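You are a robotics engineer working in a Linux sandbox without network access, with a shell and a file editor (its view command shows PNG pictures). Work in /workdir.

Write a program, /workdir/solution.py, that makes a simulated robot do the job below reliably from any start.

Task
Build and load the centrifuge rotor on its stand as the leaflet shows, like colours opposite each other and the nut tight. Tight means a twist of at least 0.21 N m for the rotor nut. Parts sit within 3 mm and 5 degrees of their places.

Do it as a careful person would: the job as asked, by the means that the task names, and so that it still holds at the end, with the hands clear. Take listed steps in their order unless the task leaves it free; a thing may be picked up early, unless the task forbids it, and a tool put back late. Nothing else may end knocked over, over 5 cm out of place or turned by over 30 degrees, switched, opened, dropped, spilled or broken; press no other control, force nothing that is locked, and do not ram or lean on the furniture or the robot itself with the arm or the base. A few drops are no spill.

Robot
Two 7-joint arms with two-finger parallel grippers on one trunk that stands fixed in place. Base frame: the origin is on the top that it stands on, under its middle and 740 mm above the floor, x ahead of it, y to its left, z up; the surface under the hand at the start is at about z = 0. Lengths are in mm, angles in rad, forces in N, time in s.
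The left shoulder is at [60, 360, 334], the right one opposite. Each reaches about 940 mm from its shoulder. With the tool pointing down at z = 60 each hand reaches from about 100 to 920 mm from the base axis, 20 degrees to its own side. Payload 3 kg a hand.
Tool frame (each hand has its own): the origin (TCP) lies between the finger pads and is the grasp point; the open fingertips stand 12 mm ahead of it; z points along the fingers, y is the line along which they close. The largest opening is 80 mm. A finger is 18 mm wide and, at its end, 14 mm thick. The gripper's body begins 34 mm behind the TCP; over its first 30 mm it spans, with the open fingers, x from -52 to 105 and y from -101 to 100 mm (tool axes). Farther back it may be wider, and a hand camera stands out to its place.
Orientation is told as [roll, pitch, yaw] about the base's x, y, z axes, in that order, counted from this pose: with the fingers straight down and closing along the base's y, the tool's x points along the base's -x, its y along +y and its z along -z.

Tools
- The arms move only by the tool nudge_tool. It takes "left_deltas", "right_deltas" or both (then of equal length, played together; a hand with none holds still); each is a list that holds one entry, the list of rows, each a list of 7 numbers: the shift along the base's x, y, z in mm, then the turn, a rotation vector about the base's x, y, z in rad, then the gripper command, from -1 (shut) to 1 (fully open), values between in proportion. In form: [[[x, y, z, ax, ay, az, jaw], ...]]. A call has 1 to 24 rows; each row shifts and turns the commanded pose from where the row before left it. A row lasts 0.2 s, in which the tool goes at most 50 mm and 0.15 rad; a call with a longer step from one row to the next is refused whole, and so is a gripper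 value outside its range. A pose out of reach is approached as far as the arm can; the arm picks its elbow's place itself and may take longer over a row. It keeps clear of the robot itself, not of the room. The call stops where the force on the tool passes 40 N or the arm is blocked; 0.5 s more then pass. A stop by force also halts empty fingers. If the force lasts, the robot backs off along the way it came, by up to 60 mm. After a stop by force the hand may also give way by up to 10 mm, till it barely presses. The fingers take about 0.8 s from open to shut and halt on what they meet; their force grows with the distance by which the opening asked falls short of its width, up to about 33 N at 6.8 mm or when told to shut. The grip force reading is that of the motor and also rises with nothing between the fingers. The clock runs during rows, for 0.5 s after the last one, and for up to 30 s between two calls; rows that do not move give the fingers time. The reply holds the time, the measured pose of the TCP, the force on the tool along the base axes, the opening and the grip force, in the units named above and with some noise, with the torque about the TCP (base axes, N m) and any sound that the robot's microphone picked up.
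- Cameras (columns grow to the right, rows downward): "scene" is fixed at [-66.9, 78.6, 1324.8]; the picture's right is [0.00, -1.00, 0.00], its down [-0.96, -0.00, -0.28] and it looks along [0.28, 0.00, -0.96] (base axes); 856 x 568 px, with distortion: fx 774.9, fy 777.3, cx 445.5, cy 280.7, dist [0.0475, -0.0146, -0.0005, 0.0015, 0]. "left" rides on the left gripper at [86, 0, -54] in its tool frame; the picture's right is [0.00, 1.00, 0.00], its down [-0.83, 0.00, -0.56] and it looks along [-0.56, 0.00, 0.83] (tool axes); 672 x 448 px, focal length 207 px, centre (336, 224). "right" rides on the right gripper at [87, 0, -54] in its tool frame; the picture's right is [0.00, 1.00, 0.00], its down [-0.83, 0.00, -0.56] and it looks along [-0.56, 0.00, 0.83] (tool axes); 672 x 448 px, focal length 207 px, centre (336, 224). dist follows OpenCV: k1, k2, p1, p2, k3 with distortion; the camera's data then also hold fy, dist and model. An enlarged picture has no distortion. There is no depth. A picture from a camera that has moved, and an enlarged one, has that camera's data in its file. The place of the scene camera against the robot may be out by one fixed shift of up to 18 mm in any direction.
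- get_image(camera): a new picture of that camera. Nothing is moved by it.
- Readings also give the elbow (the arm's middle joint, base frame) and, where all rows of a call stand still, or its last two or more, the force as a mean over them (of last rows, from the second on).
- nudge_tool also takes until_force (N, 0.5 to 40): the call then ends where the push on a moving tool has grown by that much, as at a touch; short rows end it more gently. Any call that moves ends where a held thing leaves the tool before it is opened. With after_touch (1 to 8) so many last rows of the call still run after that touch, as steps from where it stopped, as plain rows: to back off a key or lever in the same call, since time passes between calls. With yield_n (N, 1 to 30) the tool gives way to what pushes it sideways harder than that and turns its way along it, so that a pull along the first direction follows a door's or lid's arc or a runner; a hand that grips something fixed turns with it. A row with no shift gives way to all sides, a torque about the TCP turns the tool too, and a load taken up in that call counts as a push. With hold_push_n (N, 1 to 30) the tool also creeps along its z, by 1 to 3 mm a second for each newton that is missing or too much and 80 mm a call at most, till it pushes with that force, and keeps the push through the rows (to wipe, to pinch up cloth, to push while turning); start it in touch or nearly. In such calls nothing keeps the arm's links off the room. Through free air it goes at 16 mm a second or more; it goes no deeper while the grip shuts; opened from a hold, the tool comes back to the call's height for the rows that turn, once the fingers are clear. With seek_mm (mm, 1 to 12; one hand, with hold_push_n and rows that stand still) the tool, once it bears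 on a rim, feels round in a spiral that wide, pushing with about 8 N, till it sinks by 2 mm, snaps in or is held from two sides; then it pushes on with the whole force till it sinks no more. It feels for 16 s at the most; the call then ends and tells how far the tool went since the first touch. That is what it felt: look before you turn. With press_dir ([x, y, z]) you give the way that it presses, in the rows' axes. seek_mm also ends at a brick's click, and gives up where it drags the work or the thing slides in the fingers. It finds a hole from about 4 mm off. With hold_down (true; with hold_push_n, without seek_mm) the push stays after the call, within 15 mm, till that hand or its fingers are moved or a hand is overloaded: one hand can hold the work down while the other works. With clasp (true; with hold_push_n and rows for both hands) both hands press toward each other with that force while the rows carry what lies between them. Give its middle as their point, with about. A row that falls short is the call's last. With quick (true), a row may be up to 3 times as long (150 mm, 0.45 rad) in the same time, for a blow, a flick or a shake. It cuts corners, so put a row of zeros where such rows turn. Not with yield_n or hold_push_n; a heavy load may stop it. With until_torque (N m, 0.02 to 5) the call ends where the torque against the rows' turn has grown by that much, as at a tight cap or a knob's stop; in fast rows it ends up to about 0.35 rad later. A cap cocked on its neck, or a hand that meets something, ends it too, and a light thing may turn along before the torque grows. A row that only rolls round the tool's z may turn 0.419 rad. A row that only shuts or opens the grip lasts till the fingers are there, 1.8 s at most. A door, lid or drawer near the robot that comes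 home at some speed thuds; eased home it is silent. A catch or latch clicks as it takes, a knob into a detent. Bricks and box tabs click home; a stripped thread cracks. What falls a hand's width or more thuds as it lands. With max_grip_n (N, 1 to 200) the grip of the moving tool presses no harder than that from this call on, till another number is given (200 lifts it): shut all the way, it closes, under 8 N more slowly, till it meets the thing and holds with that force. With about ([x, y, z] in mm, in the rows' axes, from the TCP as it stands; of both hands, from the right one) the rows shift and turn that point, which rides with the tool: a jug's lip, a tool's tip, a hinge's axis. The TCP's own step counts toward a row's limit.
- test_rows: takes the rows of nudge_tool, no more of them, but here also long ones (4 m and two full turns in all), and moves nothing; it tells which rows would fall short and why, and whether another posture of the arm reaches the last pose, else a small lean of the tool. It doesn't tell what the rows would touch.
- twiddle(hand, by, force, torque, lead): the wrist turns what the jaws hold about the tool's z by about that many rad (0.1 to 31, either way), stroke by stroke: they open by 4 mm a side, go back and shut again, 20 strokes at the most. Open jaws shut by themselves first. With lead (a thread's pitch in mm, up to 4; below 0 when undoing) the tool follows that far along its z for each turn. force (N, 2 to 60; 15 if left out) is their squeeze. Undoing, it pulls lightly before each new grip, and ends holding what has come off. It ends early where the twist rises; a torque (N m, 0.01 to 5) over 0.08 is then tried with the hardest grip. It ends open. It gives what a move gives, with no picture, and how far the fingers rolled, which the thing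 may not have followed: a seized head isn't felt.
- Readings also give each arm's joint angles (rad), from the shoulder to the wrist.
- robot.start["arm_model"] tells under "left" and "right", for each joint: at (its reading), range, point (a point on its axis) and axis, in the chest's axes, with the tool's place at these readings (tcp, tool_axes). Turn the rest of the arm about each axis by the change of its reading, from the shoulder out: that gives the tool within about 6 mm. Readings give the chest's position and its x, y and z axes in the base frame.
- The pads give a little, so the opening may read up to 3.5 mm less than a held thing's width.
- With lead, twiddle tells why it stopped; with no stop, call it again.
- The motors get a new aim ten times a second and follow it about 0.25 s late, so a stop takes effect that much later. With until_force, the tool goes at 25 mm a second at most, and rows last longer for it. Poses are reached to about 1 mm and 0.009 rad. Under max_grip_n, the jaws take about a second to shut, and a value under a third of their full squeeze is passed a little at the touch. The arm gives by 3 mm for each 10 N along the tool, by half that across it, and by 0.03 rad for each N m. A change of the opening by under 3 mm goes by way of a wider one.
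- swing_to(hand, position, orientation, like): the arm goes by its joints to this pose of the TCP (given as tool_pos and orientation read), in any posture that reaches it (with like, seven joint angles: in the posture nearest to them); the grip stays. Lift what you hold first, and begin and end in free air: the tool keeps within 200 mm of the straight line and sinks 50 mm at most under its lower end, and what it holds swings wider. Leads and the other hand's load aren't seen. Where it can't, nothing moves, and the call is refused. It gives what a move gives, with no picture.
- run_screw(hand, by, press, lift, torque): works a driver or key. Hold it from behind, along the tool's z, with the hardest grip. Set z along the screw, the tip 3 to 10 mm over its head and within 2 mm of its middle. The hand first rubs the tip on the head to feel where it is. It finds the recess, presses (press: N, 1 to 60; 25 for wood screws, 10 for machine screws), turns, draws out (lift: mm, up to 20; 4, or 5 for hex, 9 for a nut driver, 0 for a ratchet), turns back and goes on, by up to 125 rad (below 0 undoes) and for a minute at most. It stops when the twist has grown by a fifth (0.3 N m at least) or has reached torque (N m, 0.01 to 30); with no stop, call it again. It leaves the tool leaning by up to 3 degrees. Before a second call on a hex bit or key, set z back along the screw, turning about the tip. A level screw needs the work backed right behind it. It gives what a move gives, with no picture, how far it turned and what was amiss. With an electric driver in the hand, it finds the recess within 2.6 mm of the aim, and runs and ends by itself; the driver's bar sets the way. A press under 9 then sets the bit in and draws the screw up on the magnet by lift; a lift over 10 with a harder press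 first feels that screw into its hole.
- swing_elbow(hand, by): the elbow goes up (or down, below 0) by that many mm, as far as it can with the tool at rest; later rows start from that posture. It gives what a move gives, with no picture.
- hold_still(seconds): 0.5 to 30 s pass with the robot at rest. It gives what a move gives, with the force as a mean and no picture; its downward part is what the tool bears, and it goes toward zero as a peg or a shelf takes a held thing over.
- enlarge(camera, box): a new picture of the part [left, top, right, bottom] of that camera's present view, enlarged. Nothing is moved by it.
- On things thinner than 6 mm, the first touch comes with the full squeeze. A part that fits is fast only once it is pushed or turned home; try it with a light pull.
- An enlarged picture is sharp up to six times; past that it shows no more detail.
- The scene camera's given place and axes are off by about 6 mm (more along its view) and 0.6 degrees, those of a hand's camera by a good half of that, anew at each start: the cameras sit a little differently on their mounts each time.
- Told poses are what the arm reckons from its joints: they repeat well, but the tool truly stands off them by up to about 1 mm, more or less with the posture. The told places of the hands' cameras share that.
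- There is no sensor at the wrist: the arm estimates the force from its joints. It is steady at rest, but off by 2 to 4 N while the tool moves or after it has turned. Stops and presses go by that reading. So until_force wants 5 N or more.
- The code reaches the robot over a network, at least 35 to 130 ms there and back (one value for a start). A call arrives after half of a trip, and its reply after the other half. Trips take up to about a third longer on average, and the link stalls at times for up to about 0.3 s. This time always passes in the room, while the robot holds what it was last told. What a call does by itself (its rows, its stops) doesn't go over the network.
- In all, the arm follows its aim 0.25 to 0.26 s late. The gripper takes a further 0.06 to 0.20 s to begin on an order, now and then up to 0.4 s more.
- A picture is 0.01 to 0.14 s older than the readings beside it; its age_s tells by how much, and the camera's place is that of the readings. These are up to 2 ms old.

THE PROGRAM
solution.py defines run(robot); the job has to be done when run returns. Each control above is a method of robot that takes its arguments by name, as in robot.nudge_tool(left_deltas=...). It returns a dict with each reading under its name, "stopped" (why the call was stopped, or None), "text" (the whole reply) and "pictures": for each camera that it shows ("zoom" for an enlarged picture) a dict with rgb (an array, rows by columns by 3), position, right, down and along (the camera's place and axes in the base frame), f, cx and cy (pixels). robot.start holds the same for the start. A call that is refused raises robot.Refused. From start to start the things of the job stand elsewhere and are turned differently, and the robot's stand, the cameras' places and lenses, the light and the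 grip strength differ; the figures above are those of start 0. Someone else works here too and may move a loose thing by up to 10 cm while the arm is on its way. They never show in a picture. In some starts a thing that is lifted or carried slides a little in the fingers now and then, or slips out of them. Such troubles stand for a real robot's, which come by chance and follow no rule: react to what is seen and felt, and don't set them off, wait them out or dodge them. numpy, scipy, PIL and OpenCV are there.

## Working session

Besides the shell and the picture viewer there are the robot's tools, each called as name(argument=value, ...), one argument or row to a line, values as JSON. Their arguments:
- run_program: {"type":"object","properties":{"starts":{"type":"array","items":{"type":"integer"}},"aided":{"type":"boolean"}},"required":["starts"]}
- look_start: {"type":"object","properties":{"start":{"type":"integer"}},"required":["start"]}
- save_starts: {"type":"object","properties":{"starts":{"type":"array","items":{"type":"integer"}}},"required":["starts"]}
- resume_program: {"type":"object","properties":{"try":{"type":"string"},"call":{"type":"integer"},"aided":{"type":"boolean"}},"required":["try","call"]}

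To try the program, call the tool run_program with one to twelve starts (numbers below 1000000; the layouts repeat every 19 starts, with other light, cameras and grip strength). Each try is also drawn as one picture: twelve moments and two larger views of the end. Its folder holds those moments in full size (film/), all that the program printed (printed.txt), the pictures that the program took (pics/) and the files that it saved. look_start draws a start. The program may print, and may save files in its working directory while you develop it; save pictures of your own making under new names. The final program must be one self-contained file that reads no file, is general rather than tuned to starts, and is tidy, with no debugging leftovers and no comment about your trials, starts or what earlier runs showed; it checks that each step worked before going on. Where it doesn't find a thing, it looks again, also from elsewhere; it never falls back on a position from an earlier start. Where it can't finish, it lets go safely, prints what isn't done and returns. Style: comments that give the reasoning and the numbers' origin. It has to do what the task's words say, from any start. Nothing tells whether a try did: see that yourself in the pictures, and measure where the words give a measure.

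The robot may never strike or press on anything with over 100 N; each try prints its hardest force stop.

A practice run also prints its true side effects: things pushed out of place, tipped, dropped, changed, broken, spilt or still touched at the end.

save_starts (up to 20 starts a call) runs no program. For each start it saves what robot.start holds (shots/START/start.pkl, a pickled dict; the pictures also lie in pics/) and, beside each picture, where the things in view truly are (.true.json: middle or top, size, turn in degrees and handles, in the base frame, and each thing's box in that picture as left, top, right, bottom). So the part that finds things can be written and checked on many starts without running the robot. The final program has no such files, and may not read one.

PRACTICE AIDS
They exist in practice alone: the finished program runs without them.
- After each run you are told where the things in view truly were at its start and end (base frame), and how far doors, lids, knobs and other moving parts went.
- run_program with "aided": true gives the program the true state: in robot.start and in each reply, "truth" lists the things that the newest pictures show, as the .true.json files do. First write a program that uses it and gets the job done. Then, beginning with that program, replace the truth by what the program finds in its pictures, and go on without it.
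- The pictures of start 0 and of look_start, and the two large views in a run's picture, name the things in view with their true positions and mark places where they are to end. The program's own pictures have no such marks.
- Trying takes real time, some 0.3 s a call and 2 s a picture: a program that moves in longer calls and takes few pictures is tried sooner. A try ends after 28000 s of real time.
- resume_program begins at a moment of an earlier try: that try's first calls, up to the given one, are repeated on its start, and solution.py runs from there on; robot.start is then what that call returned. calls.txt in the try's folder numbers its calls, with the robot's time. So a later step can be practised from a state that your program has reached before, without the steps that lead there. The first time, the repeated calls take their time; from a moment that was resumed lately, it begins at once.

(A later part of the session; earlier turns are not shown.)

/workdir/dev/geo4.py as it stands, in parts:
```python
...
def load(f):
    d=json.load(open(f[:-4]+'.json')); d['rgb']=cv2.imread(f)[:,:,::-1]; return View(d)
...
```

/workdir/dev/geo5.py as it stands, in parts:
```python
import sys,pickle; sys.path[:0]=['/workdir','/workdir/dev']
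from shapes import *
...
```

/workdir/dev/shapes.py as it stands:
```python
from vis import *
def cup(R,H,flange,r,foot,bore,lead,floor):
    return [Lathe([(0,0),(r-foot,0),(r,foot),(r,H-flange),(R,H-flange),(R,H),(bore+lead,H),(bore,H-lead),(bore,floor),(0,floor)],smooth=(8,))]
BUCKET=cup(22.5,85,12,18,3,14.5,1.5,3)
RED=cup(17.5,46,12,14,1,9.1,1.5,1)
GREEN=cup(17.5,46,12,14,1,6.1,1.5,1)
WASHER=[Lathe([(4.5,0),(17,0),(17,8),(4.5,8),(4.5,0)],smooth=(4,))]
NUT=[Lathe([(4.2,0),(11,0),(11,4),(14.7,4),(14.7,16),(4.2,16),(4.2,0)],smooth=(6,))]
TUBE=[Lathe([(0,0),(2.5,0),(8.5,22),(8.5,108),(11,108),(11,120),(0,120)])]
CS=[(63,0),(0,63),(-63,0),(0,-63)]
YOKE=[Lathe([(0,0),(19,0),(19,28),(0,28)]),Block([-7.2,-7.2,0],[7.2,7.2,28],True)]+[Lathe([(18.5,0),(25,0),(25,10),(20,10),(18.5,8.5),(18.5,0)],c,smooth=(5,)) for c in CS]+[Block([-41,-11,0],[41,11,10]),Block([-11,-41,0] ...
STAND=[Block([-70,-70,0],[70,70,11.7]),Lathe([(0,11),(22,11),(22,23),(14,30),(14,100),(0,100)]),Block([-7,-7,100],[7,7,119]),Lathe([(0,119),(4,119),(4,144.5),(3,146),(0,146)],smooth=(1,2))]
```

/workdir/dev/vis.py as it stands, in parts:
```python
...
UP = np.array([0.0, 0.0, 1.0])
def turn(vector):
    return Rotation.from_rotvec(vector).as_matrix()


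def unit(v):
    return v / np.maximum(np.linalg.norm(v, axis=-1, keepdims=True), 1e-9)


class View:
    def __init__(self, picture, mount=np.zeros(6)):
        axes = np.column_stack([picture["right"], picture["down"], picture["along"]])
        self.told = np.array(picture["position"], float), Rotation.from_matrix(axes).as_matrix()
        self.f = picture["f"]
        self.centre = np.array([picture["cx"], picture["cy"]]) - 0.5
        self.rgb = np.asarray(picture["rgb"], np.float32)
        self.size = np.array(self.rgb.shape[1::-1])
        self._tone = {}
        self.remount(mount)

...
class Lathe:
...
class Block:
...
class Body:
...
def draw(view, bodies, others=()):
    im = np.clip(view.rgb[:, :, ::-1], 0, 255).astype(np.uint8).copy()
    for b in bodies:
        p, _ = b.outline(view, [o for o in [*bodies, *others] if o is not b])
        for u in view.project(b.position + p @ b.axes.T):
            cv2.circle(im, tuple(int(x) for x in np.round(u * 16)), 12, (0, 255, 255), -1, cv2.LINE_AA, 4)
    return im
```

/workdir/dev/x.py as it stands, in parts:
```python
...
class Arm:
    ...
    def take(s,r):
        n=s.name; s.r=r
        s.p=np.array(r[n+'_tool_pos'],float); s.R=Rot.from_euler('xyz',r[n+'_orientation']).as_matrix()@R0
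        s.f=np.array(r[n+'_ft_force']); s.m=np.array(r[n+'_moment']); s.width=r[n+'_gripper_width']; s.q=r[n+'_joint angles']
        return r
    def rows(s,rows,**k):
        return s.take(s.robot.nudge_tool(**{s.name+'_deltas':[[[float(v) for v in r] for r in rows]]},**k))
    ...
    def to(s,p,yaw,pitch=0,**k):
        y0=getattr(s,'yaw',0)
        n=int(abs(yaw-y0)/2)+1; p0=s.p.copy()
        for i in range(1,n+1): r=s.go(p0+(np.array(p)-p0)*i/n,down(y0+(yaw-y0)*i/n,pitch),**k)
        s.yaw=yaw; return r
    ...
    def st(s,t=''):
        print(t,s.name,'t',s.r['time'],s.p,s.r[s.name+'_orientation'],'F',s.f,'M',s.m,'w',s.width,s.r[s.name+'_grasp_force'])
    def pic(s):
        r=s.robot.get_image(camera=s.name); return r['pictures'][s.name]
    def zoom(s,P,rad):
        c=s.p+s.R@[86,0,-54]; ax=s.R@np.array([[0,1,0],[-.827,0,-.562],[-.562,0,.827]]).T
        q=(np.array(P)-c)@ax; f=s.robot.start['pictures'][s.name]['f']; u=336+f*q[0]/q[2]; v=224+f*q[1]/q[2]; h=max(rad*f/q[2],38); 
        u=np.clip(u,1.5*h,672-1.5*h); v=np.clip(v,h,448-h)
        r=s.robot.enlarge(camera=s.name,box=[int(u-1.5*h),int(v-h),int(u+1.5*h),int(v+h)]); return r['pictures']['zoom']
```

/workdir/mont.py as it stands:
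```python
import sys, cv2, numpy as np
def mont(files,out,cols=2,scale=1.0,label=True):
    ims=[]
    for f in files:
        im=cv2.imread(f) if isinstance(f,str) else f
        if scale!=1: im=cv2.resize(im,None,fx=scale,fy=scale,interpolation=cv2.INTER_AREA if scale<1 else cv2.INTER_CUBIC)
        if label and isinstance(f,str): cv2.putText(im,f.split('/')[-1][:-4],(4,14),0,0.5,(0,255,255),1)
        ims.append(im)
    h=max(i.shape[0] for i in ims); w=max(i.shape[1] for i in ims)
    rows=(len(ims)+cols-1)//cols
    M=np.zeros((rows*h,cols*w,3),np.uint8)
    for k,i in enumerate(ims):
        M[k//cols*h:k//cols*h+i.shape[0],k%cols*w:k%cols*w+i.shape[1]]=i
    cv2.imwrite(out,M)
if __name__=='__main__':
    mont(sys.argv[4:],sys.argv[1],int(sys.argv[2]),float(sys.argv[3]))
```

View /workdir/v/a.jpg

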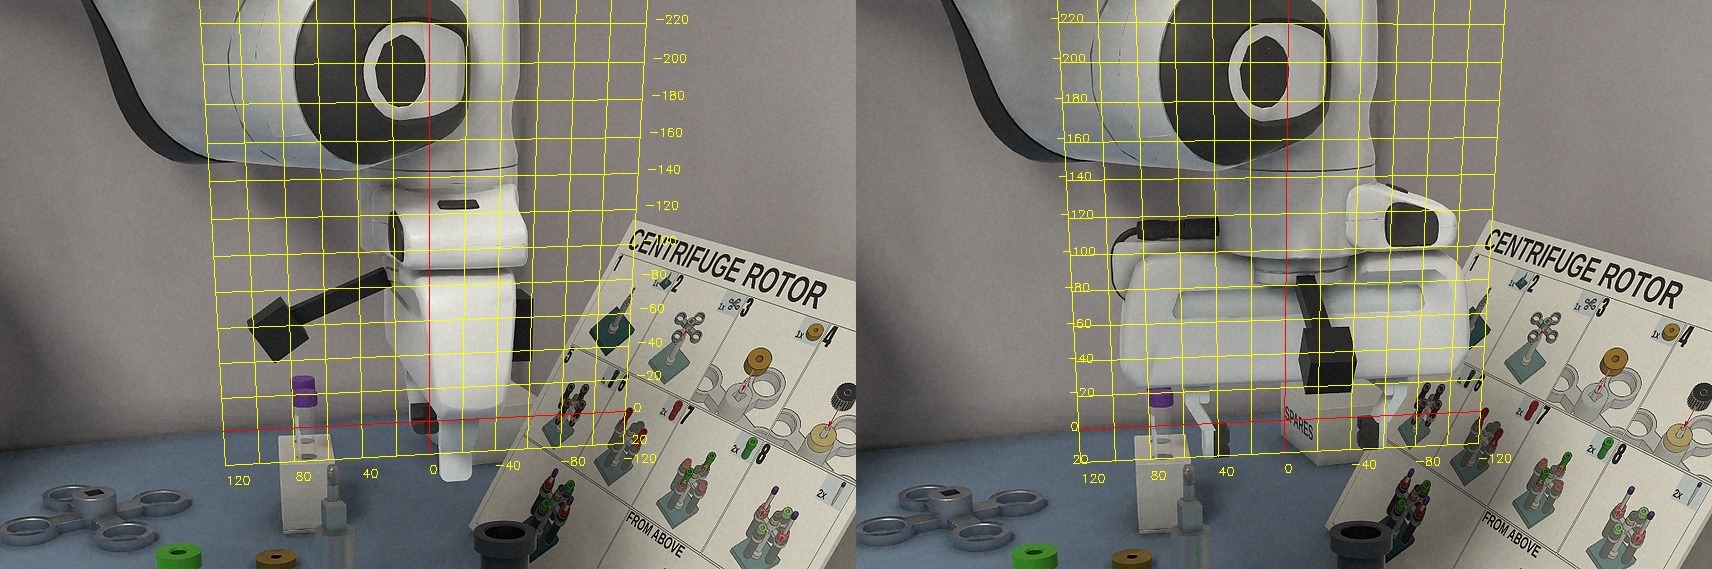

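```bash
cd /workdir; cat > dev/top.py <<'EOF'
import sys,pickle; sys.path[:0]=['/workdir','/workdir/dev']
from shapes import *
from mont import mont
ims=[]
for s in [6,7,15,13]:
    p=pickle.load(open(f'/workdir/shots/{s}/start.pkl','rb'))['pictures']['scene']
    X,Y=np.meshgrid(np.arange(850,-250,-2.),np.arange(800,-600,-2.),indexing='ij')
    ax=np.column_stack([p['right'],p['down'],p['along']]); q=(np.stack([X,Y,0*X],-1)-p['position'])@ax
    u=cv2.projectPoints(q.reshape(-1,3),np.zeros(3),np.zeros(3),np.array([[p['f'],0,p['cx']],[0,p['fy'],p['cy']],[0,0,1]]),p['dist'])[0].reshape(*X.shape,2).astype(np.float32)
    im=cv2.remap(p['rgb'][:,:,::-1].copy(),u,None,1)
    for y in range(-500,800,100): cv2.line(im,((800-y)//2,0),((800-y)//2,550),(0,200,200),1); cv2.putText(im,str(y),((800-y)//2,545),0,.4,(0,0,255))
    for x in range(-200,900,100): cv2.line(im,(0,(850-x)//2),(700,(850-x)//2),(0,200,200),1); cv2.putText(im,str(x),(0,(850-x)//2),0,.4,(0,0,255))
    ims.append(im)
mont(ims,'/workdir/v/a.jpg',2)
EOF
python3 dev/top.py
```

```text
(no output)
```

View /workdir/v/a.jpg

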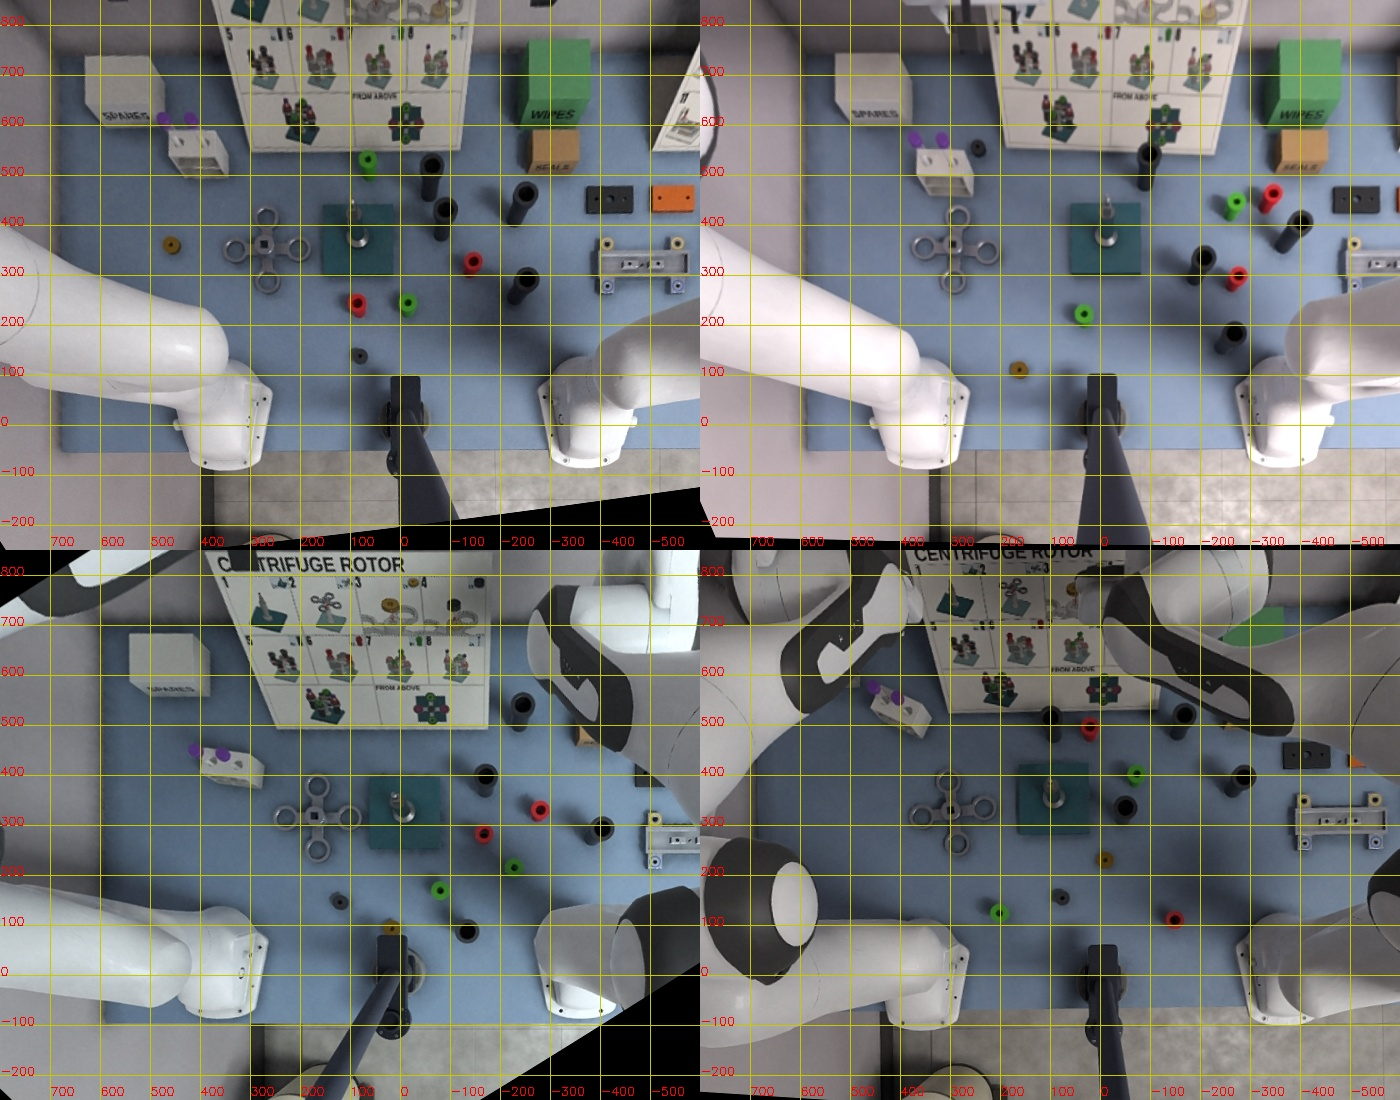

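```bash
cd /workdir; cat > solution.py <<'EOF'
import sys; sys.path.insert(0,'/workdir/dev')
from x import *
def run(robot):
    L=Arm(robot,'left'); R=Arm(robot,'right')
    log=[]
    def path(A,p,yaw,n=4):
        p0=A.p.copy(); y0=getattr(A,'yaw',0)
        for i in range(1,n+1):
            r=A.to(p0+(np.array(p)-p0)*i/n,y0+(yaw-y0)*i/n); log.append((A.name,A.p,A.R,A.q,r[A.name+'_elbow']))
            if r[A.name+'_elbow'][1]>560: print('elbow near wall'); break
        print(A.name,p,yaw,'->',A.p,np.round(A.r[A.name+'_orientation'],2),A.q,r[A.name+'_elbow'],r['stopped'],[l for l in r['text'].split('\n') if 'short' in l or 'reach' in l])
    log.append(('left',L.p,L.R,L.q,0)); log.append(('right',R.p,R.R,R.q,0))
    path(R,[450,-360,300],0); path(R,[450,-360,300],2); path(R,[365,0,250],2); path(R,[365,0,250],0); path(R,[450,-360,300],0)
    for i in range(2):
        R.rows([[0]*6+[1]]*10); print('rest',R.q)
    path(R,[288,-422,250],0); path(R,[288,-422,100],0); path(R,[288,-422,250],0); path(R,[450,-360,300],0)
    path(L,[450,400,200],0); path(L,[287,419,150],0); path(L,[287,419,40],0); path(L,[287,419,150],0); path(L,[197,437,150],0); path(L,[197,437,40],0); path(L,[197,437,150],0);  path(L,[450,400,200],0)
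    robot.get_image(camera='scene')
    t=L.r['time']; r=L.take(robot.swing_to(hand='left',position=[450,300,250],orientation=[0,0,0.5],like=[0.15,-0.2,0,2.5,0,0.8,0.6])); print(r['time']-t, r['text'])
    t=L.r['time']; r=L.take(robot.swing_to(hand='left',position=[450,300,250],orientation=[0,0,0.5],like=[0.8,-0.3,-0.6,2.5,-0.3,0.8,0.8])); print(r['time']-t); L.st(); print(L.q)
    r=L.take(robot.swing_elbow(hand='left',by=100)); L.st(); print(L.q, r['left_elbow'])
    pickle.dump(log,open('/workdir/dev/log.pkl','wb'))
EOF
```

```text
(no output)
```

run_program(
  starts=[10],
  aided=true,
)

```text
start 10: the program ran to its end; ended at 80 s after 74 calls; force stops 0; side effects: none; picture: runs/009_start10/film.png
truly, at the start (base frame, mm): rotor yoke middle [350.0, 304.0, 14.0], turned -89.0 degrees; clamp washer middle [197.0, 437.0, 4.0], turned -4.0 degrees; rotor bucket middle [377.0, -56.0, 43.0], turned -37.0 degrees; tube adapter middle [480.0, 114.0, 23.0], turned -33.0 degrees; rotor bucket middle [199.0, -135.0, 43.0], turned 141.0 degrees; tube adapter middle [434.0, -136.0, 23.0], turned 88.0 degrees; rotor bucket middle [487.0, -195.0, 43.0], turned -4.0 degrees; tube adapter middle [230.0, -53.0, 23.0], turned 165.0 degrees; rotor bucket middle [276.0, -223.0, 43.0], turned 7.0 degrees; tube adapter middle [224.0, 70.0, 23.0], turned -19.0 degrees; purple-capped tube middle [498.0, 384.0, 64.0], turned -81.0 degrees; purple-capped tube middle [491.0, 431.0, 64.0], turned -81.0 degrees; rotor nut middle [205.0, 215.0, 8.0], turned 164.0 degrees; leaflet middle [644.0, 95.0, 133.0], turned -89.0 degrees; tube stand middle [494.0, 407.0, 33.0], turned -81.0 degrees; carton of wipes middle [645.0, -290.0, 38.0], turned -90.0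 degrees
truly, at the end (base frame, mm): rotor yoke middle [350.0, 304.0, 14.0], turned -89.0 degrees; clamp washer middle [197.0, 437.0, 4.0], turned -4.0 degrees; rotor bucket middle [377.0, -56.0, 43.0], turned -37.0 degrees; tube adapter middle [480.0, 114.0, 23.0], turned -33.0 degrees; rotor bucket middle [199.0, -135.0, 43.0], turned 141.0 degrees; tube adapter middle [434.0, -136.0, 23.0], turned 88.0 degrees; rotor bucket middle [487.0, -195.0, 43.0], turned -4.0 degrees; tube adapter middle [230.0, -53.0, 23.0], turned 165.0 degrees; rotor bucket middle [276.0, -223.0, 43.0], turned 7.0 degrees; tube adapter middle [224.0, 70.0, 23.0], turned -19.0 degrees; purple-capped tube middle [498.0, 384.0, 64.0], turned -81.0 degrees; purple-capped tube middle [491.0, 431.0, 64.0], turned -81.0 degrees; rotor nut middle [205.0, 215.0, 8.0], turned 164.0 degrees; tube stand middle [494.0, 407.0, 33.0], turned -81.0 degrees; carton of seals middle [530.0, -295.0, 20.0], turned -90.0 degrees; gripper cover middle [445.0, -415.0, 4.0], turned -90.0 degrees
44.0, 564.9] None ["left hand out of reach, approached as far as the arm can: row 1 (row 1: the arm would meet the robot's body; short by 32.0 mm and 0.0 rad)"]
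left [287, 419, 150] 0 -> [327.2 414.  161.8] [0. 0. 0.] [0.599, -0.874, -1.107, 3.032, -1.028, 0.927, 0.476] [-79.0, 544.0, 564.9] None ["left hand out of reach, approached as far as the arm can: row 1 (row 1: the arm would meet the robot's body; short by 21.0 mm and 0.0 rad)"]
left [197, 437, 150] 0 -> [327.2 414.  161.8] [0. 0. 0.] [0.599, -0.874, -1.107, 3.032, -1.028, 0.927, 0.476] [-79.0, 544.0, 564.9] None ["left hand out of reach, approached as far as the arm can: row 1 (row 1: the arm would meet the robot's body; short by 33.0 mm and 0.0 rad)"]
left [197, 437, 40] 0 -> [327.2 414.  161.8] [0. 0. 0.] [0.599, -0.874, -1.107, 3.032, -1.028, 0.927, 0.476] [-79.0, 544.0, 564.9] None ["left hand out of reach, approached as far as the arm can: row 1 (row 1: the arm would meet the robot's body; short by 36.0 mm and 0.0 rad)"]
left [197, 437, 150] 0 -> [327.2 414.  161.8] [0. 0. 0.] [0.599, -0.874, -1.107, 3.032, -1.028, 0.927, 0.476] [-79.0, 544.0, 564.9] None ["left hand out of reach, approached as far as the arm can: row 1 (row 1: the arm would meet the robot's body; short by 33.0 mm and 0.0 rad)"]
left [450, 400, 200] 0 -> [449.6 400.  199.2] [-0.  0.  0.] [1.068, -0.634, -1.241, 2.67, -0.805, 0.888, 0.482] [48.2, 543.0, 603.9] None []
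3.1000000000000085 time: 76.7
left_tool_pos: [449.6, 300.3, 250.0]
left_orientation: [-0.002, -0.005, 0.499]
left_ft_force: [0.3, -0.4, 0.7]
left_moment: [0.03, -0.05, -0.02]
left_gripper_width: 80.0
left_grasp_force: 0.1
left_joint angles: [0.023, -0.354, 0.134, 2.676, 0.061, 0.815, 0.606]
left_elbow: [27.0, 350.1, 659.0]
right_tool_pos: [450.0, -360.2, 299.4]
right_orientation: [0.005, 0.002, 0.002]
right_ft_force: [0.5, -1.3, -0.5]
right_moment: [0.05, 0.14, -0.02]
right_gripper_width: 80.0
right_grasp_force: 0.3
right_joint angles: [1.292, -1.108, -1.1, 2.531, -0.929, 1.435, 0.745]
right_elbow: [57.1, -636.1, 509.2]
chest position: [0.1, -0.2, 334.0]
chest axes: [[1.0, 0.0, 0.0], [0.0, 1.0, 0.0], [0.0, 0.0, 1.0]]
1.7999999999999972
 left t 78.5 [450.4 300.  250.4] [0.0, 0.002, 0.499] F [ 0.6 -1.4  0.3] M [0.07 0.01 0.17] w 80.0 0.0
[0.653, -0.393, -0.513, 2.662, -0.253, 0.843, 0.845]
 left t 79.8 [450.1 299.8 250.2] [0.0, 0.002, 0.501] F [ 0.2 -1.3  0.3] M [ 0.04 -0.1   0.09] w 80.0 0.1
[0.316, -0.351, -0.168, 2.669, -0.077, 0.822, 0.71] [33.1, 383.0, 659.0]
```

```bash
cd /workdir; head -19 $(ls -d runs/*_start10 | tail -1)/printed.txt | cut -c1-330
```

```text
right [450, -360, 300] 0 -> [ 449.8 -359.4  300.2] [-0. -0.  0.] [0.18, -0.454, -0.173, 2.615, -0.093, 0.976, 0.077] [-2.1, -385.8, 653.9] None []
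right [450, -360, 300] 2 -> [ 450.3 -360.4  299.8] [ 0. -0.  2.] [0.546, -0.51, -0.529, 2.601, -0.29, 1.016, -1.772] [2.9, -443.1, 644.9] None []
right [365, 0, 250] 2 -> [364.7   1.  250. ] [-0.   -0.    1.99] [0.904, -0.115, -0.035, 2.433, -0.002, 0.817, -1.124] [91.1, -326.1, 657.0] None []
right [365, 0, 250] 0 -> [365.   -0.  249.5] [ 0.  0. -0.] [0.756, -0.115, 0.112, 2.435, 0.019, 0.82, 0.859] [86.9, -321.9, 657.1] None []
right [450, -360, 300] 0 -> [ 450.4 -360.4  300.9] [-0. -0.  0.] [0.45, -0.492, -0.436, 2.608, -0.243, 0.998, 0.194] [0.1, -427.8, 648.1] None []
rest [0.45, -0.492, -0.433, 2.608, -0.244, 0.998, 0.199]
rest [0.45, -0.492, -0.433, 2.608, -0.244, 0.998, 0.199]
right [288, -422, 250] 0 -> [ 287.8 -422.3  250.5] [ 0. -0. -0.] [0.454, -1.33, -0.817, 3.035, -0.796, 1.401, 0.379] [-177.0, -543.1, 464.1] None []
right [288, -422, 100] 0 -> [ 288.6 -422.2  226.5] [ 0.  0. -0.] [0.656, -1.576, -1.068, 3.032, -1.068, 1.63, 0.562] [-146.2, -609.8, 372.1] None ["right hand out of reach, approached as far as the arm can: row 1 (row 1: the arm would meet the robot's body; short by 32.0 mm and 0.0 rad)"]
right [288, -422, 250] 0 -> [ 288.6 -422.2  226.5] [ 0.  0. -0.] [0.656, -1.576, -1.068, 3.032, -1.068, 1.63, 0.562] [-146.2, -609.8, 372.1] None ["right hand out of reach, approached as far as the arm can: row 1 (row 1: the arm would meet the robot's body; short by 24.0 mm and 0.0 rad)"]
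right [450, -360, 300] 0 -> [ 450.4 -360.1  300.2] [0.01 0.   0.  ] [1.295, -1.11, -1.1, 2.527, -0.929, 1.44, 0.745] [57.9, -636.0, 508.1] None []
left [450, 400, 200] 0 -> [450.1 400.5 200. ] [0. 0. 0.] [-0.059, -0.243, -0.047, 2.726, -0.017, 0.66, -0.089] [63.9, 364.1, 661.0] None []
left [287, 419, 150] 0 -> [327.3 414.1 162.7] [0. 0. 0.] [0.588, -0.866, -1.089, 3.033, -1.012, 0.92, 0.466] [-78.8, 540.1, 567.9] None ["left hand out of reach, approached as far as the arm can: row 1 (row 1: the arm would meet the robot's body; short by 21.0 mm and 0.0 rad)"]
left [287, 419, 40] 0 -> [327.2 414.  161.8] [0. 0. 0.] [0.599, -0.874, -1.107, 3.032, -1.028, 0.927, 0.476] [-79.0, 544.0, 564.9] None ["left hand out of reach, approached as far as the arm can: row 1 (row 1: the arm would meet the robot's body; short by 32.0 mm and 0.0 rad)"]
left [287, 419, 150] 0 -> [327.2 414.  161.8] [0. 0. 0.] [0.599, -0.874, -1.107, 3.032, -1.028, 0.927, 0.476] [-79.0, 544.0, 564.9] None ["left hand out of reach, approached as far as the arm can: row 1 (row 1: the arm would meet the robot's body; short by 21.0 mm and 0.0 rad)"]
left [197, 437, 150] 0 -> [327.2 414.  161.8] [0. 0. 0.] [0.599, -0.874, -1.107, 3.032, -1.028, 0.927, 0.476] [-79.0, 544.0, 564.9] None ["left hand out of reach, approached as far as the arm can: row 1 (row 1: the arm would meet the robot's body; short by 33.0 mm and 0.0 rad)"]
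left [197, 437, 40] 0 -> [327.2 414.  161.8] [0. 0. 0.] [0.599, -0.874, -1.107, 3.032, -1.028, 0.927, 0.476] [-79.0, 544.0, 564.9] None ["left hand out of reach, approached as far as the arm can: row 1 (row 1: the arm would meet the robot's body; short by 36.0 mm and 0.0 rad)"]
left [197, 437, 150] 0 -> [327.2 414.  161.8] [0. 0. 0.] [0.599, -0.874, -1.107, 3.032, -1.028, 0.927, 0.476] [-79.0, 544.0, 564.9] None ["left hand out of reach, approached as far as the arm can: row 1 (row 1: the arm would meet the robot's body; short by 33.0 mm and 0.0 rad)"]
left [450, 400, 200] 0 -> [449.6 400.  199.2] [-0.  0.  0.] [1.068, -0.634, -1.241, 2.67, -0.805, 0.888, 0.482] [48.2, 543.0, 603.9] None []
```

```bash
cd /workdir; cat > solution.py <<'EOF'
import sys,time; sys.path.insert(0,'/workdir/dev')
from x import *
def run(robot):
    L=Arm(robot,'left'); R=Arm(robot,'right')
    def code(t):
        if 'fall short' not in t: return 'ok '
        a='P' if 'another posture' in t else ('L' if 'lean' in t else '-')
        b='b' if "robot's body" in t else 'o' if 'other arm' in t else 'j'
        return b+a+' '
    texts=set()
    def test(A,p):
        o=''
        for yaw in np.radians([-180,-135,-90,-45,0,45,90,135,180]):
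            d=np.array(p)-A.p
            t=robot.test_rows(**{A.name+'_deltas':[[[0,0,0,0,0,float(yaw),1],[float(d[0]),float(d[1]),0,0,0,0,1],[0,0,float(d[2]),0,0,0,1]]]})['text']
            o+=code(t)+' '
            if 'lean' in t: texts.add(t)
        print(A.name,p,o)
    R.to([500,-450,300],0); L.to([480,400,150],0)
    for p in [(197,437,14),(287,419,16),(320,381,14),(233,341,25),(90,62,14),(86,16,14)]: test(L,p)
    L.to([600,430,450],0); R.to([400,-100,200],0)
    for p in [(197,437,14),(287,419,16),(320,381,14),(213,330,25),(206,316,16),(153,258,16),(130,237,14),(86,16,14),(97,-1,85),(9,-133,46),(80,-135,85)]: test(R,p)
    print(*list(texts)[:3],sep='\n')
EOF
time true
```

```text
real	0m0.000s
user	0m0.000s
sys	0m0.000s
```

run_program(
  starts=[10],
  aided=true,
)

```text
start 10: the program ran to its end; ended at 24 s after 157 calls; force stops 0; side effects: none; picture: runs/010_start10/film.png
truly, at the start (base frame, mm): rotor yoke middle [350.0, 304.0, 14.0], turned -89.0 degrees; clamp washer middle [197.0, 437.0, 4.0], turned -4.0 degrees; rotor bucket middle [377.0, -56.0, 43.0], turned -37.0 degrees; tube adapter middle [480.0, 114.0, 23.0], turned -33.0 degrees; rotor bucket middle [199.0, -135.0, 43.0], turned 141.0 degrees; tube adapter middle [434.0, -136.0, 23.0], turned 88.0 degrees; rotor bucket middle [487.0, -195.0, 43.0], turned -4.0 degrees; tube adapter middle [230.0, -53.0, 23.0], turned 165.0 degrees; rotor bucket middle [276.0, -223.0, 43.0], turned 7.0 degrees; tube adapter middle [224.0, 70.0, 23.0], turned -19.0 degrees; purple-capped tube middle [498.0, 384.0, 64.0], turned -81.0 degrees; purple-capped tube middle [491.0, 431.0, 64.0], turned -81.0 degrees; rotor nut middle [205.0, 215.0, 8.0], turned 164.0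 degrees; leaflet middle [644.0, 95.0, 133.0], turned -89.0 degrees; tube stand middle [494.0, 407.0, 33.0], turned -81.0 degrees; carton of wipes middle [645.0, -290.0, 38.0], turned -90.0 degrees
truly, at the end (base frame, mm): rotor yoke middle [350.0, 304.0, 14.0], turned -89.0 degrees; clamp washer middle [197.0, 437.0, 4.0], turned -4.0 degrees; rotor bucket middle [377.0, -56.0, 43.0], turned -37.0 degrees; tube adapter middle [480.0, 114.0, 23.0], turned -33.0 degrees; rotor bucket middle [199.0, -135.0, 43.0], turned 141.0 degrees; tube adapter middle [434.0, -136.0, 23.0], turned 88.0 degrees; rotor bucket middle [487.0, -195.0, 43.0], turned -4.0 degrees; tube adapter middle [230.0, -53.0, 23.0], turned 165.0 degrees; rotor bucket middle [276.0, -223.0, 43.0], turned 7.0 degrees; tube adapter middle [224.0, 70.0, 23.0], turned -19.0 degrees; purple-capped tube middle [498.0, 384.0, 64.0], turned -81.0 degrees; purple-capped tube middle [491.0, 431.0, 64.0], turned -81.0 degrees; rotor nut middle [205.0, 215.0, 8.0], turned 164.0 degrees; rotor stand middle [365.0, 90.0, 73.0], turned -90.0 degrees; carton of seals middle [530.0, -295.0, 20.0], turned -90.0 degrees; leaflet middle [644.0, 95.0, 133.0], turned -89.0 degrees
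left (197, 437, 14) bP  jP  j-  j-  j-  j-  j-  j-  jP  
left (287, 419, 16) bP  bP  jP  jP  jP  jP  jP  jP  jP  
left (320, 381, 14) bP  bP  bP  bP  bP  bP  bP  bP  jP  
left (233, 341, 25) bP  bP  b-  bP  b-  b-  b-  bP  jP  
left (90, 62, 14) jP  jP  j-  j-  jP  j-  j-  j-  jP  
left (86, 16, 14) b-  bP  b-  b-  b-  bP  b-  j-  j-  
right (197, 437, 14) b-  b-  b-  o-  o-  o-  o-  o-  o-  
right (287, 419, 16) b-  b-  b-  j-  j-  j-  j-  j-  j-  
right (320, 381, 14) bP  bP  bP  ok  ok  ok  ok  ok  ok  
right (213, 330, 25) bP  b-  b-  o-  o-  o-  o-  oP  oP  
right (206, 316, 16) b-  b-  b-  o-  o-  o-  o-  o-  o-  
right (153, 258, 16) b-  b-  b-  o-  o-  o-  o-  o-  o-  
right (130, 237, 14) b-  b-  b-  o-  o-  o-  o-  o-  o-  
right (86, 16, 14) bP  bP  b-  b-  b-  ok  b-  b-  ok  
right (97, -1, 85) bP  bP  b-  bP  b-  ok  b-  ok  ok  
right (9, -133, 46) b-  bP  jP  jP  j-  jP  jP  jP  j-  
right (80, -135, 85) bP  bP  jP  jP  jP  jP  jP  jP  jP
```

```bash
cd /workdir; ls . dev runs; cat > dev/kin.py <<'EOF'
import numpy as np
from vis import *
R0=np.diag([-1.,1,-1])
def down(yaw): return turn(UP*yaw)@R0

def spin(axis, angle):
    k=np.cross(np.eye(3),axis)
    return np.eye(3)+np.sin(angle)[...,None,None]*k+(1-np.cos(angle))[...,None,None]*(k@k)

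class Chain:
    def __init__(self,start,name):
        m=start['arm_model'][name]
        self.side=1 if name=='left' else -1
        self.at,self.range,self.axis=np.array(m['at']),np.array(m['range']),unit(np.array(m['axis']))
        chest=np.array(start['chest position'])
        self.point,self.tcp=np.array(m['point'])+chest,np.array(m['tcp'])+chest
        self.tool=Rotation.from_matrix(np.array(m['tool_axes']).T).as_matrix()
        self.shoulder=self.point[0]
        # spheres
        S,P3,E,W,F=self.point[[1,2,3,4,6]]; a2,a4,a6=(self.axis[i]*-self.side for i in (1,3,5))
        up=unit(P3-S); fore=unit(self.axis[4]*np.sign(self.axis[4]@(W-E))); T=lambda *p:self.tcp+self.tool@p
        rods=[(0,S-274*UP-[85,0,0],S-274*UP,72),(0,S-274*UP,S-180*UP,62),
              (1,S-170*UP,S-68*a2,60),(2,S+68*a2,S+170*up,60),(3,S+170*up,E+50*a4,60),(4,E-52*a4,W-270*fore,60),
              (5,W-270*fore,W-215*fore,55),(5,W-200*fore+60*a6,W-60*fore+90*a6,36),(5,W+85*a6,W+30*a6,47),
              (6,W-10*a6,T(0,0,-207),48),(6,T(0,0,-245),T(0,0,-170),46),(7,T(0,0,-160),T(0,0,-125),46),
              (7,T(0,-74,-66),T(0,74,-66),34),(7,T(0,-60,-115),T(0,75,-100),32),(7,T(87,0,-54),T(30,0,-85),20),(7,T(-30,0,-60),T(-30,0,-60),24),(7,T(0,-52,-12),T(0,52,-12),18)]
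        L,C,Rr=[],[],[]
        for link,a,b,r in rods:
            n=int(np.linalg.norm(b-a)/(0.7*r))+2
            C+=list(np.linspace(a,b,n)); L+=[link]*n; Rr+=[r]*n
        self.link,self.ball,self.radius=np.array(L),np.array(C),np.array(Rr,float)
    def frames(self,q):
        q=np.asarray(q,float); R=np.broadcast_to(np.eye(3),q.shape[:-1]+(3,3)); t=np.zeros(q.shape[:-1]+(3,)); Rs,ts=[R],[t]
        for i in range(7):
            r=spin(self.axis[i],q[...,i]-self.at[i])
            t=t+(R@(self.point[i]-r@self.point[i])[...,None])[...,0]; R=R@r; Rs.append(R); ts.append(t)
        return np.stack(Rs,-3),np.stack(ts,-2)
    def pose(self,q):
        R,t=self.frames(q); return R[...,7,:,:]@self.tcp+t[...,7,:],R[...,7,:,:]@self.tool
    def balls(self,q):
        R,t=self.frames(q); return (R[...,self.link,:,:]@self.ball[...,None])[...,0]+t[...,self.link,:]
    def solve(self,p,Rt,q,n=40):
        q=np.array(q,float)
        for _ in range(n):
            R,t=self.frames(q); tcp=R[...,7,:,:]@self.tcp+t[...,7,:]
            A=(R[...,:7,:,:]@self.axis[...,None])[...,0]; P=(R[...,:7,:,:]@self.point[...,None])[...,0]+t[...,:7,:]
            J=np.concatenate([np.cross(A,tcp[...,None,:]-P),300*A],-1)
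            w=Rotation.from_matrix((Rt@np.swapaxes(R[...,7,:,:]@self.tool,-1,-2)).reshape(-1,3,3)).as_rotvec().reshape(tcp.shape)
            e=np.concatenate([p-tcp,300*w],-1); err=np.linalg.norm(e,axis=-1)
            if err.max()<0.05: break
            e=e*np.minimum(1,80/np.maximum(err,1e-9))[...,None]
            q+=(J@np.linalg.solve(np.swapaxes(J,-1,-2)@J+25*np.eye(6),e[...,None]))[...,0]
        return q,err<0.5
    def own(self,q,detail=False):
        B=self.balls(q); a=self.link<=2; b=self.link>=5
        d=np.linalg.norm(B[...,a,None,:]-B[...,None,b,:],axis=-1)-self.radius[a,None]-self.radius[b]
        if detail: i,j=np.unravel_index(d.argmin(),d.shape); return round(d.min()),np.flatnonzero(a)[i],self.link[a][i],np.flatnonzero(b)[j],self.link[b][j]
        return d.min((-1,-2))
EOF
cat > dev/k1.py <<'EOF'
import pickle
from kin import *
st=pickle.load(open('/workdir/shots/10/start.pkl','rb')); C={n:Chain(st,n) for n in('left','right')}
log=pickle.load(open('/workdir/dev/log.pkl','rb'))
print('fk err',max(np.linalg.norm(C[n].pose(q)[0]-p) for n,p,R,q,e in log), len(C['left'].link))
e=[];prev={}
for n,p,R,q,_ in log:
    if n in prev:
        qq=prev[n][2]
        for t in np.linspace(0,1,11)[1:]:
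            qq,_=C[n].solve(prev[n][0]+(p-prev[n][0])*t,turn(t*Rotation.from_matrix(R@prev[n][1].T).as_rotvec())@prev[n][1],qq)
        e.append(abs(qq-q).max())
    prev[n]=p,R,q
print('min-norm prediction error',np.round(e,2))
print(C['right'].own([0.656,-1.576,-1.068,3.032,-1.068,1.63,0.562],1),C['left'].own([0.599,-0.874,-1.107,3.032,-1.028,0.927,0.476],1),C['right'].own([-0.122,-1.723,1.309,3.033,1.326,1.752,-2.677],1),C['right'].own([0.454,-1.33,-0.817,3.035,-0.796,1.401,0.379],1))
rng=np.random.default_rng(0); c=C['left']
for p in [(197,437,14),(197,437,100),(287,419,16),(287,419,130),(233,341,25),(300,360,85),(300,360,130),(90,62,14)]:
    for yaw in [-180,-90,0,90]:
        q,ok=c.solve(np.array(p,float),down(np.radians(yaw)),rng.uniform(c.range[:,0],c.range[:,1],(600,7)),60)
        q=(q-c.range.mean(1)+np.pi)%(2*np.pi)-np.pi+c.range.mean(1)
        m=np.minimum(q-c.range[:,0],c.range[:,1]-q).min(1); ok&=m>0.03; q=q[ok]
        if not len(q): print(p,yaw,'none'); continue
        B=c.balls(q); wall=590-(B[...,1]+c.radius).max(1); tab=(B[:,(c.link>1)&(c.link<7),2]-c.radius[(c.link>1)&(c.link<7)]).min(1); own=c.own(q)
        s=np.minimum(np.minimum(own,wall),tab-60); i=s.argmax()
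        print(p,yaw,len(q),q[i].round(2),'own %.0f wall %.0f low %.0f margin %.2f'%(own[i],wall[i],tab[i],m[ok][i]),'best own %.0f'%own.max())
EOF
cd dev; time python3 k1.py
```

```text
.:
dev
mont.py
pics
runs
shots
solution.py
start0
v

dev:
__pycache__
geo.pkl
geo1.py
geo2.py
geo3.py
geo4.py
geo5.py
hand.pkl
log.pkl
mountL0.npy
shapes.py
top.py
vis.py
x.py

runs:
002_start1
003_start2
003_start5
004_start0
005_start0
006_start0
007_start5
008_start5
009_start10
010_start10
fk err 1.1517714234042982 88
min-norm prediction error [0.   0.   0.   0.   0.01 0.02 0.01 0.01 0.01 0.01 0.01 0.01 0.01 0.01
 0.01 0.01 0.08 0.01 0.02 0.02 0.01 0.01 0.01 0.35 0.28 0.02 0.   0.
 0.   0.   0.   0.   0.06 0.   0.   0.   0.   0.   0.   0.   0.   0.
 1.   0.   0.01 0.   0.   0.   0.   0.   0.   0.   0.   0.   0.   0.
 0.   0.   0.   0.   0.   0.   0.   0.   0.01 0.01 0.01 0.01]
(2, np.int64(12), np.int64(1), np.int64(39), np.int64(5)) (3, np.int64(12), np.int64(1), np.int64(39), np.int64(5)) (36, np.int64(13), np.int64(2), np.int64(43), np.int64(6)) (35, np.int64(12), np.int64(1), np.int64(70), np.int64(7))
(197, 437, 14) -180 38 [-0.18  0.31 -0.09  2.89  2.73  0.07  0.14] own 32 wall 34 low 138 margin 0.13 best own 32
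(197, 437, 14) -90 30 [-0.16  0.31 -0.1   2.9   2.71  0.07  1.74] own -4 wall 37 low 138 margin 0.14 best own -4
(197, 437, 14) 0 46 [-0.11  0.31 -0.12  2.9   2.67  0.08 -2.9 ] own 0 wall 45 low 138 margin 0.13 best own 0
(197, 437, 14) 90 43 [ 0.35  0.32 -0.39  2.97  2.39  0.18 -0.85] own -4 wall 99 low 138 margin 0.06 best own -4
(197, 437, 100) -180 15 [ 0.49 -0.12 -0.85  2.95  2.82 -0.28 -0.05] own 1 wall 17 low 224 margin 0.04 best own 1
(197, 437, 100) -90 21 [-2.62  0.12  2.27  2.95  2.8  -0.28  1.55] own -1 wall 19 low 224 margin 0.06 best own -1
(197, 437, 100) 0 16 [ 0.64 -0.15 -0.95  2.97  2.7  -0.29 -3.02] own -6 wall 33 low 224 margin 0.07 best own -6
(197, 437, 100) 90 18 [-2.47  0.16  2.18  2.97  2.67 -0.29 -1.41] own -8 wall 36 low 224 margin 0.07 best own 1
(287, 419, 16) -180 149 [ 1.06  0.46 -0.82  2.91  1.84  0.35  1.58] own 79 wall 63 low 140 margin 0.13 best own 110
(287, 419, 16) -90 131 [-1.54 -0.96  2.03  2.97  1.91  0.89 -2.91] own 59 wall 64 low 140 margin 0.07 best own 59
(287, 419, 16) 0 136 [ 0.25  0.32 -0.13  2.84  1.97  0.05 -1.86] own 60 wall 63 low 140 margin 0.20 best own 60
(287, 419, 16) 90 108 [-2.34 -0.38  2.53  2.89  1.86  0.22 -0.07] own 59 wall 117 low 140 margin 0.15 best own 59
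(287, 419, 130) -180 17 [ 1.38 -0.17 -1.51  2.72  2.75 -0.46  0.23] own 59 wall 56 low 254 margin 0.11 best own 59
(287, 419, 130) -90 11 [-1.76  0.14  1.61  2.71  2.82 -0.46  1.71] own 50 wall 52 low 254 margin 0.04 best own 50
(287, 419, 130) 0 3 [-1.76  0.16  1.63  2.72  2.78 -0.46 -2.94] own 59 wall 58 low 254 margin 0.09 best own 59
(287, 419, 130) 90 17 [-1.76  0.19  1.65  2.72  2.71 -0.47 -1.29] own 50 wall 51 low 254 margin 0.11 best own 50
(233, 341, 25) -180 58 [ 0.33  0.27  0.    2.86  2.69 -0.    0.79] own 50 wall 106 low 149 margin 0.17 best own 50
(233, 341, 25) -90 37 [-0.22  0.27  0.04  2.89 -2.55  0.02  0.79] own -1 wall 80 low 149 margin 0.15 best own -1
(233, 341, 25) 0 35 [ 0.56  0.26 -0.11  2.92  2.44  0.04 -1.98] own -2 wall 113 low 149 margin 0.12 best own -2
(233, 341, 25) 90 54 [-2.21 -0.26  2.78  2.97  2.24  0.12 -0.1 ] own -1 wall 129 low 149 margin 0.07 best own -1
(300, 360, 85) -180 57 [ 2.66 -0.18 -2.56  2.69  2.82 -0.32  0.4 ] own 107 wall 101 low 209 margin 0.04 best own 107
(300, 360, 85) -90 28 [-0.51  0.18  0.61  2.69  2.8  -0.32  2.  ] own 70 wall 100 low 209 margin 0.06 best own 70
(300, 360, 85) 0 30 [ 2.24 -0.26 -2.03  2.75  2.41 -0.36 -2.25] own 72 wall 73 low 209 margin 0.22 best own 72
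(300, 360, 85) 90 41 [-0.51  0.19  0.62  2.69  2.79 -0.32 -1.14] own 70 wall 100 low 209 margin 0.07 best own 70
(300, 360, 130) -180 11 [-1.41  0.14  1.52  2.69  2.82 -0.46  0.39] own 65 wall 84 low 254 margin 0.04 best own 65
(300, 360, 130) -90 7 [-1.42  0.15  1.53  2.7   2.8  -0.46  2.  ] own 52 wall 81 low 254 margin 0.07 best own 52
(300, 360, 130) 0 6 [ 1.71 -0.17 -1.59  2.7   2.76 -0.47 -2.68] own 55 wall 78 low 254 margin 0.10 best own 65
(300, 360, 130) 90 17 [-1.73 -0.14  1.63  2.69 -2.83 -0.46 -1.96] own 51 wall 71 low 254 margin 0.04 best own 51
(90, 62, 14) -180 186 [ 1.51  0.3  -0.14  2.94 -0.4  -0.11 -1.37] own 78 wall 158 low 138 margin 0.10 best own 121
(90, 62, 14) -90 212 [ 0.77  0.64  0.9   2.67  1.65 -0.49 -1.67] own 109 wall 122 low 138 margin 0.09 best own 121
(90, 62, 14) 0 145 [ 1.55  0.48 -0.17  2.45 -2.79 -0.23 -2.08] own 121 wall 158 low 138 margin 0.07 best own 121
(90, 62, 14) 90 177 [ 2.07  0.58 -0.82  2.66 -1.71 -0.41 -1.64] own 85 wall 138 low 138 margin 0.16 best own 131
real	0m4.895s
user	0m4.652s
sys	0m0.164s
```

```bash
cd /workdir; cat > solution.py <<'EOF'
import sys,time; sys.path.insert(0,'/workdir/dev')
from x import *
def run(robot):
    L=Arm(robot,'left'); R=Arm(robot,'right'); o={}
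    L.to([560,330,330],0); R.to([400,-200,250],0)
    R.to([330,-30,230],3.14,still=1); o['a']=R.zoom([0,0,90],110)
    R.to([260,-100,200],2.6,still=1); o['b']=R.zoom([0,0,90],110)
    R.to([450,-200,330],0); R.to([450,-100,200],1.57,still=1)
    L.to([450,250,330],-1.57,still=1); o['c']=L.zoom(R.p+[0,0,70],110); o['hand']=(R.p,R.R)
    R.to([450,-400,330],0); L.to([330,150,250],-1.57);  L.to([160,70,220],-2.0,still=1); o['d']=L.zoom([0,0,90],110); print(L.q,L.r['left_elbow'])
    pickle.dump(o,open('/workdir/dev/pole.pkl','wb'))
EOF
cat > dev/geo6.py <<'EOF'
import sys,pickle; sys.path[:0]=['/workdir','/workdir/dev']
from shapes import *
from mont import mont
o=pickle.load(open('/workdir/dev/pole.pkl','rb'))
POLE=Body([Lathe([(0,0),(50,0),(50,55),(0,55)]),Lathe([(0,141),(17,141),(17,400),(0,400)]),Block([-30,-24,120],[66,24,141])])
H=Body([Block([-52,-25,-80],[-30,25,-45]),Block([-30,-101,-100],[30,101,-34])],*o['hand'])
ims=[draw(View(o[k]),[H if k=='c' else POLE]) for k in 'abdc']
mont(ims,'/workdir/v/a.jpg',2,1.15)
EOF
```

```text
(no output)
```

run_program(
  starts=[0],
  aided=true,
)

```text
start 0: the program ran to its end; ended at 30 s after 16 calls; force stops 0; side effects: none; picture: runs/011_start0/film.png
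truly, at the start (base frame, mm): rotor yoke middle [301.0, 298.0, 14.0], turned -114.0 degrees; clamp washer middle [525.0, 400.0, 4.0], turned -90.0 degrees; rotor bucket middle [402.0, -32.0, 43.0], turned -156.0 degrees; tube adapter middle [284.0, -57.0, 23.0], turned 170.0 degrees; rotor bucket middle [436.0, -189.0, 43.0], turned 171.0 degrees; tube adapter middle [158.0, -174.0, 23.0], turned -143.0 degrees; rotor bucket middle [520.0, -190.0, 43.0], turned -103.0 degrees; tube adapter middle [492.0, 7.0, 23.0], turned -15.0 degrees; rotor bucket middle [129.0, -62.0, 43.0], turned -133.0 degrees; tube adapter middle [250.0, 15.0, 23.0], turned 54.0 degrees; purple-capped tube middle [482.0, 286.0, 64.0], turned -74.0 degrees; purple-capped tube middle [468.0, 332.0, 64.0], turned -74.0 degrees; rotor nut middle [476.0, 180.0, 8.0], turned 93.0 degrees; leaflet middle [638.0, 100.0, 133.0], turned -92.0 degrees; tube stand middle [475.0, 309.0, 33.0], turned -74.0 degrees; carton of seals middle [530.0, -295.0, 20.0], turned -90.0 degrees
truly, at the end (base frame, mm): rotor yoke middle [301.0, 298.0, 14.0], turned -114.0 degrees; clamp washer middle [525.0, 400.0, 4.0], turned -90.0 degrees; rotor bucket middle [402.0, -32.0, 43.0], turned -156.0 degrees; tube adapter middle [284.0, -57.0, 23.0], turned 170.0 degrees; rotor bucket middle [436.0, -189.0, 43.0], turned 171.0 degrees; tube adapter middle [158.0, -174.0, 23.0], turned -143.0 degrees; rotor bucket middle [520.0, -190.0, 43.0], turned -103.0 degrees; tube adapter middle [492.0, 7.0, 23.0], turned -15.0 degrees; rotor bucket middle [129.0, -62.0, 43.0], turned -133.0 degrees; tube adapter middle [250.0, 15.0, 23.0], turned 54.0 degrees; purple-capped tube middle [482.0, 286.0, 64.0], turned -74.0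 degrees; purple-capped tube middle [468.0, 332.0, 64.0], turned -74.0 degrees; rotor nut middle [476.0, 180.0, 8.0], turned 93.0 degrees; rotor stand middle [365.0, 90.0, 73.0], turned -90.0 degrees; gripper cover middle [445.0, -415.0, 4.0], turned -90.0 degrees; carton of seals middle [530.0, -295.0, 20.0], turned -90.0 degrees
[0.913, -0.635, 0.377, 2.951, 0.323, 0.815, -1.009] [-41.1, 440.9, 634.0]
```

```bash
cd /workdir; python3 dev/geo6.py
```

```text
(no output)
```

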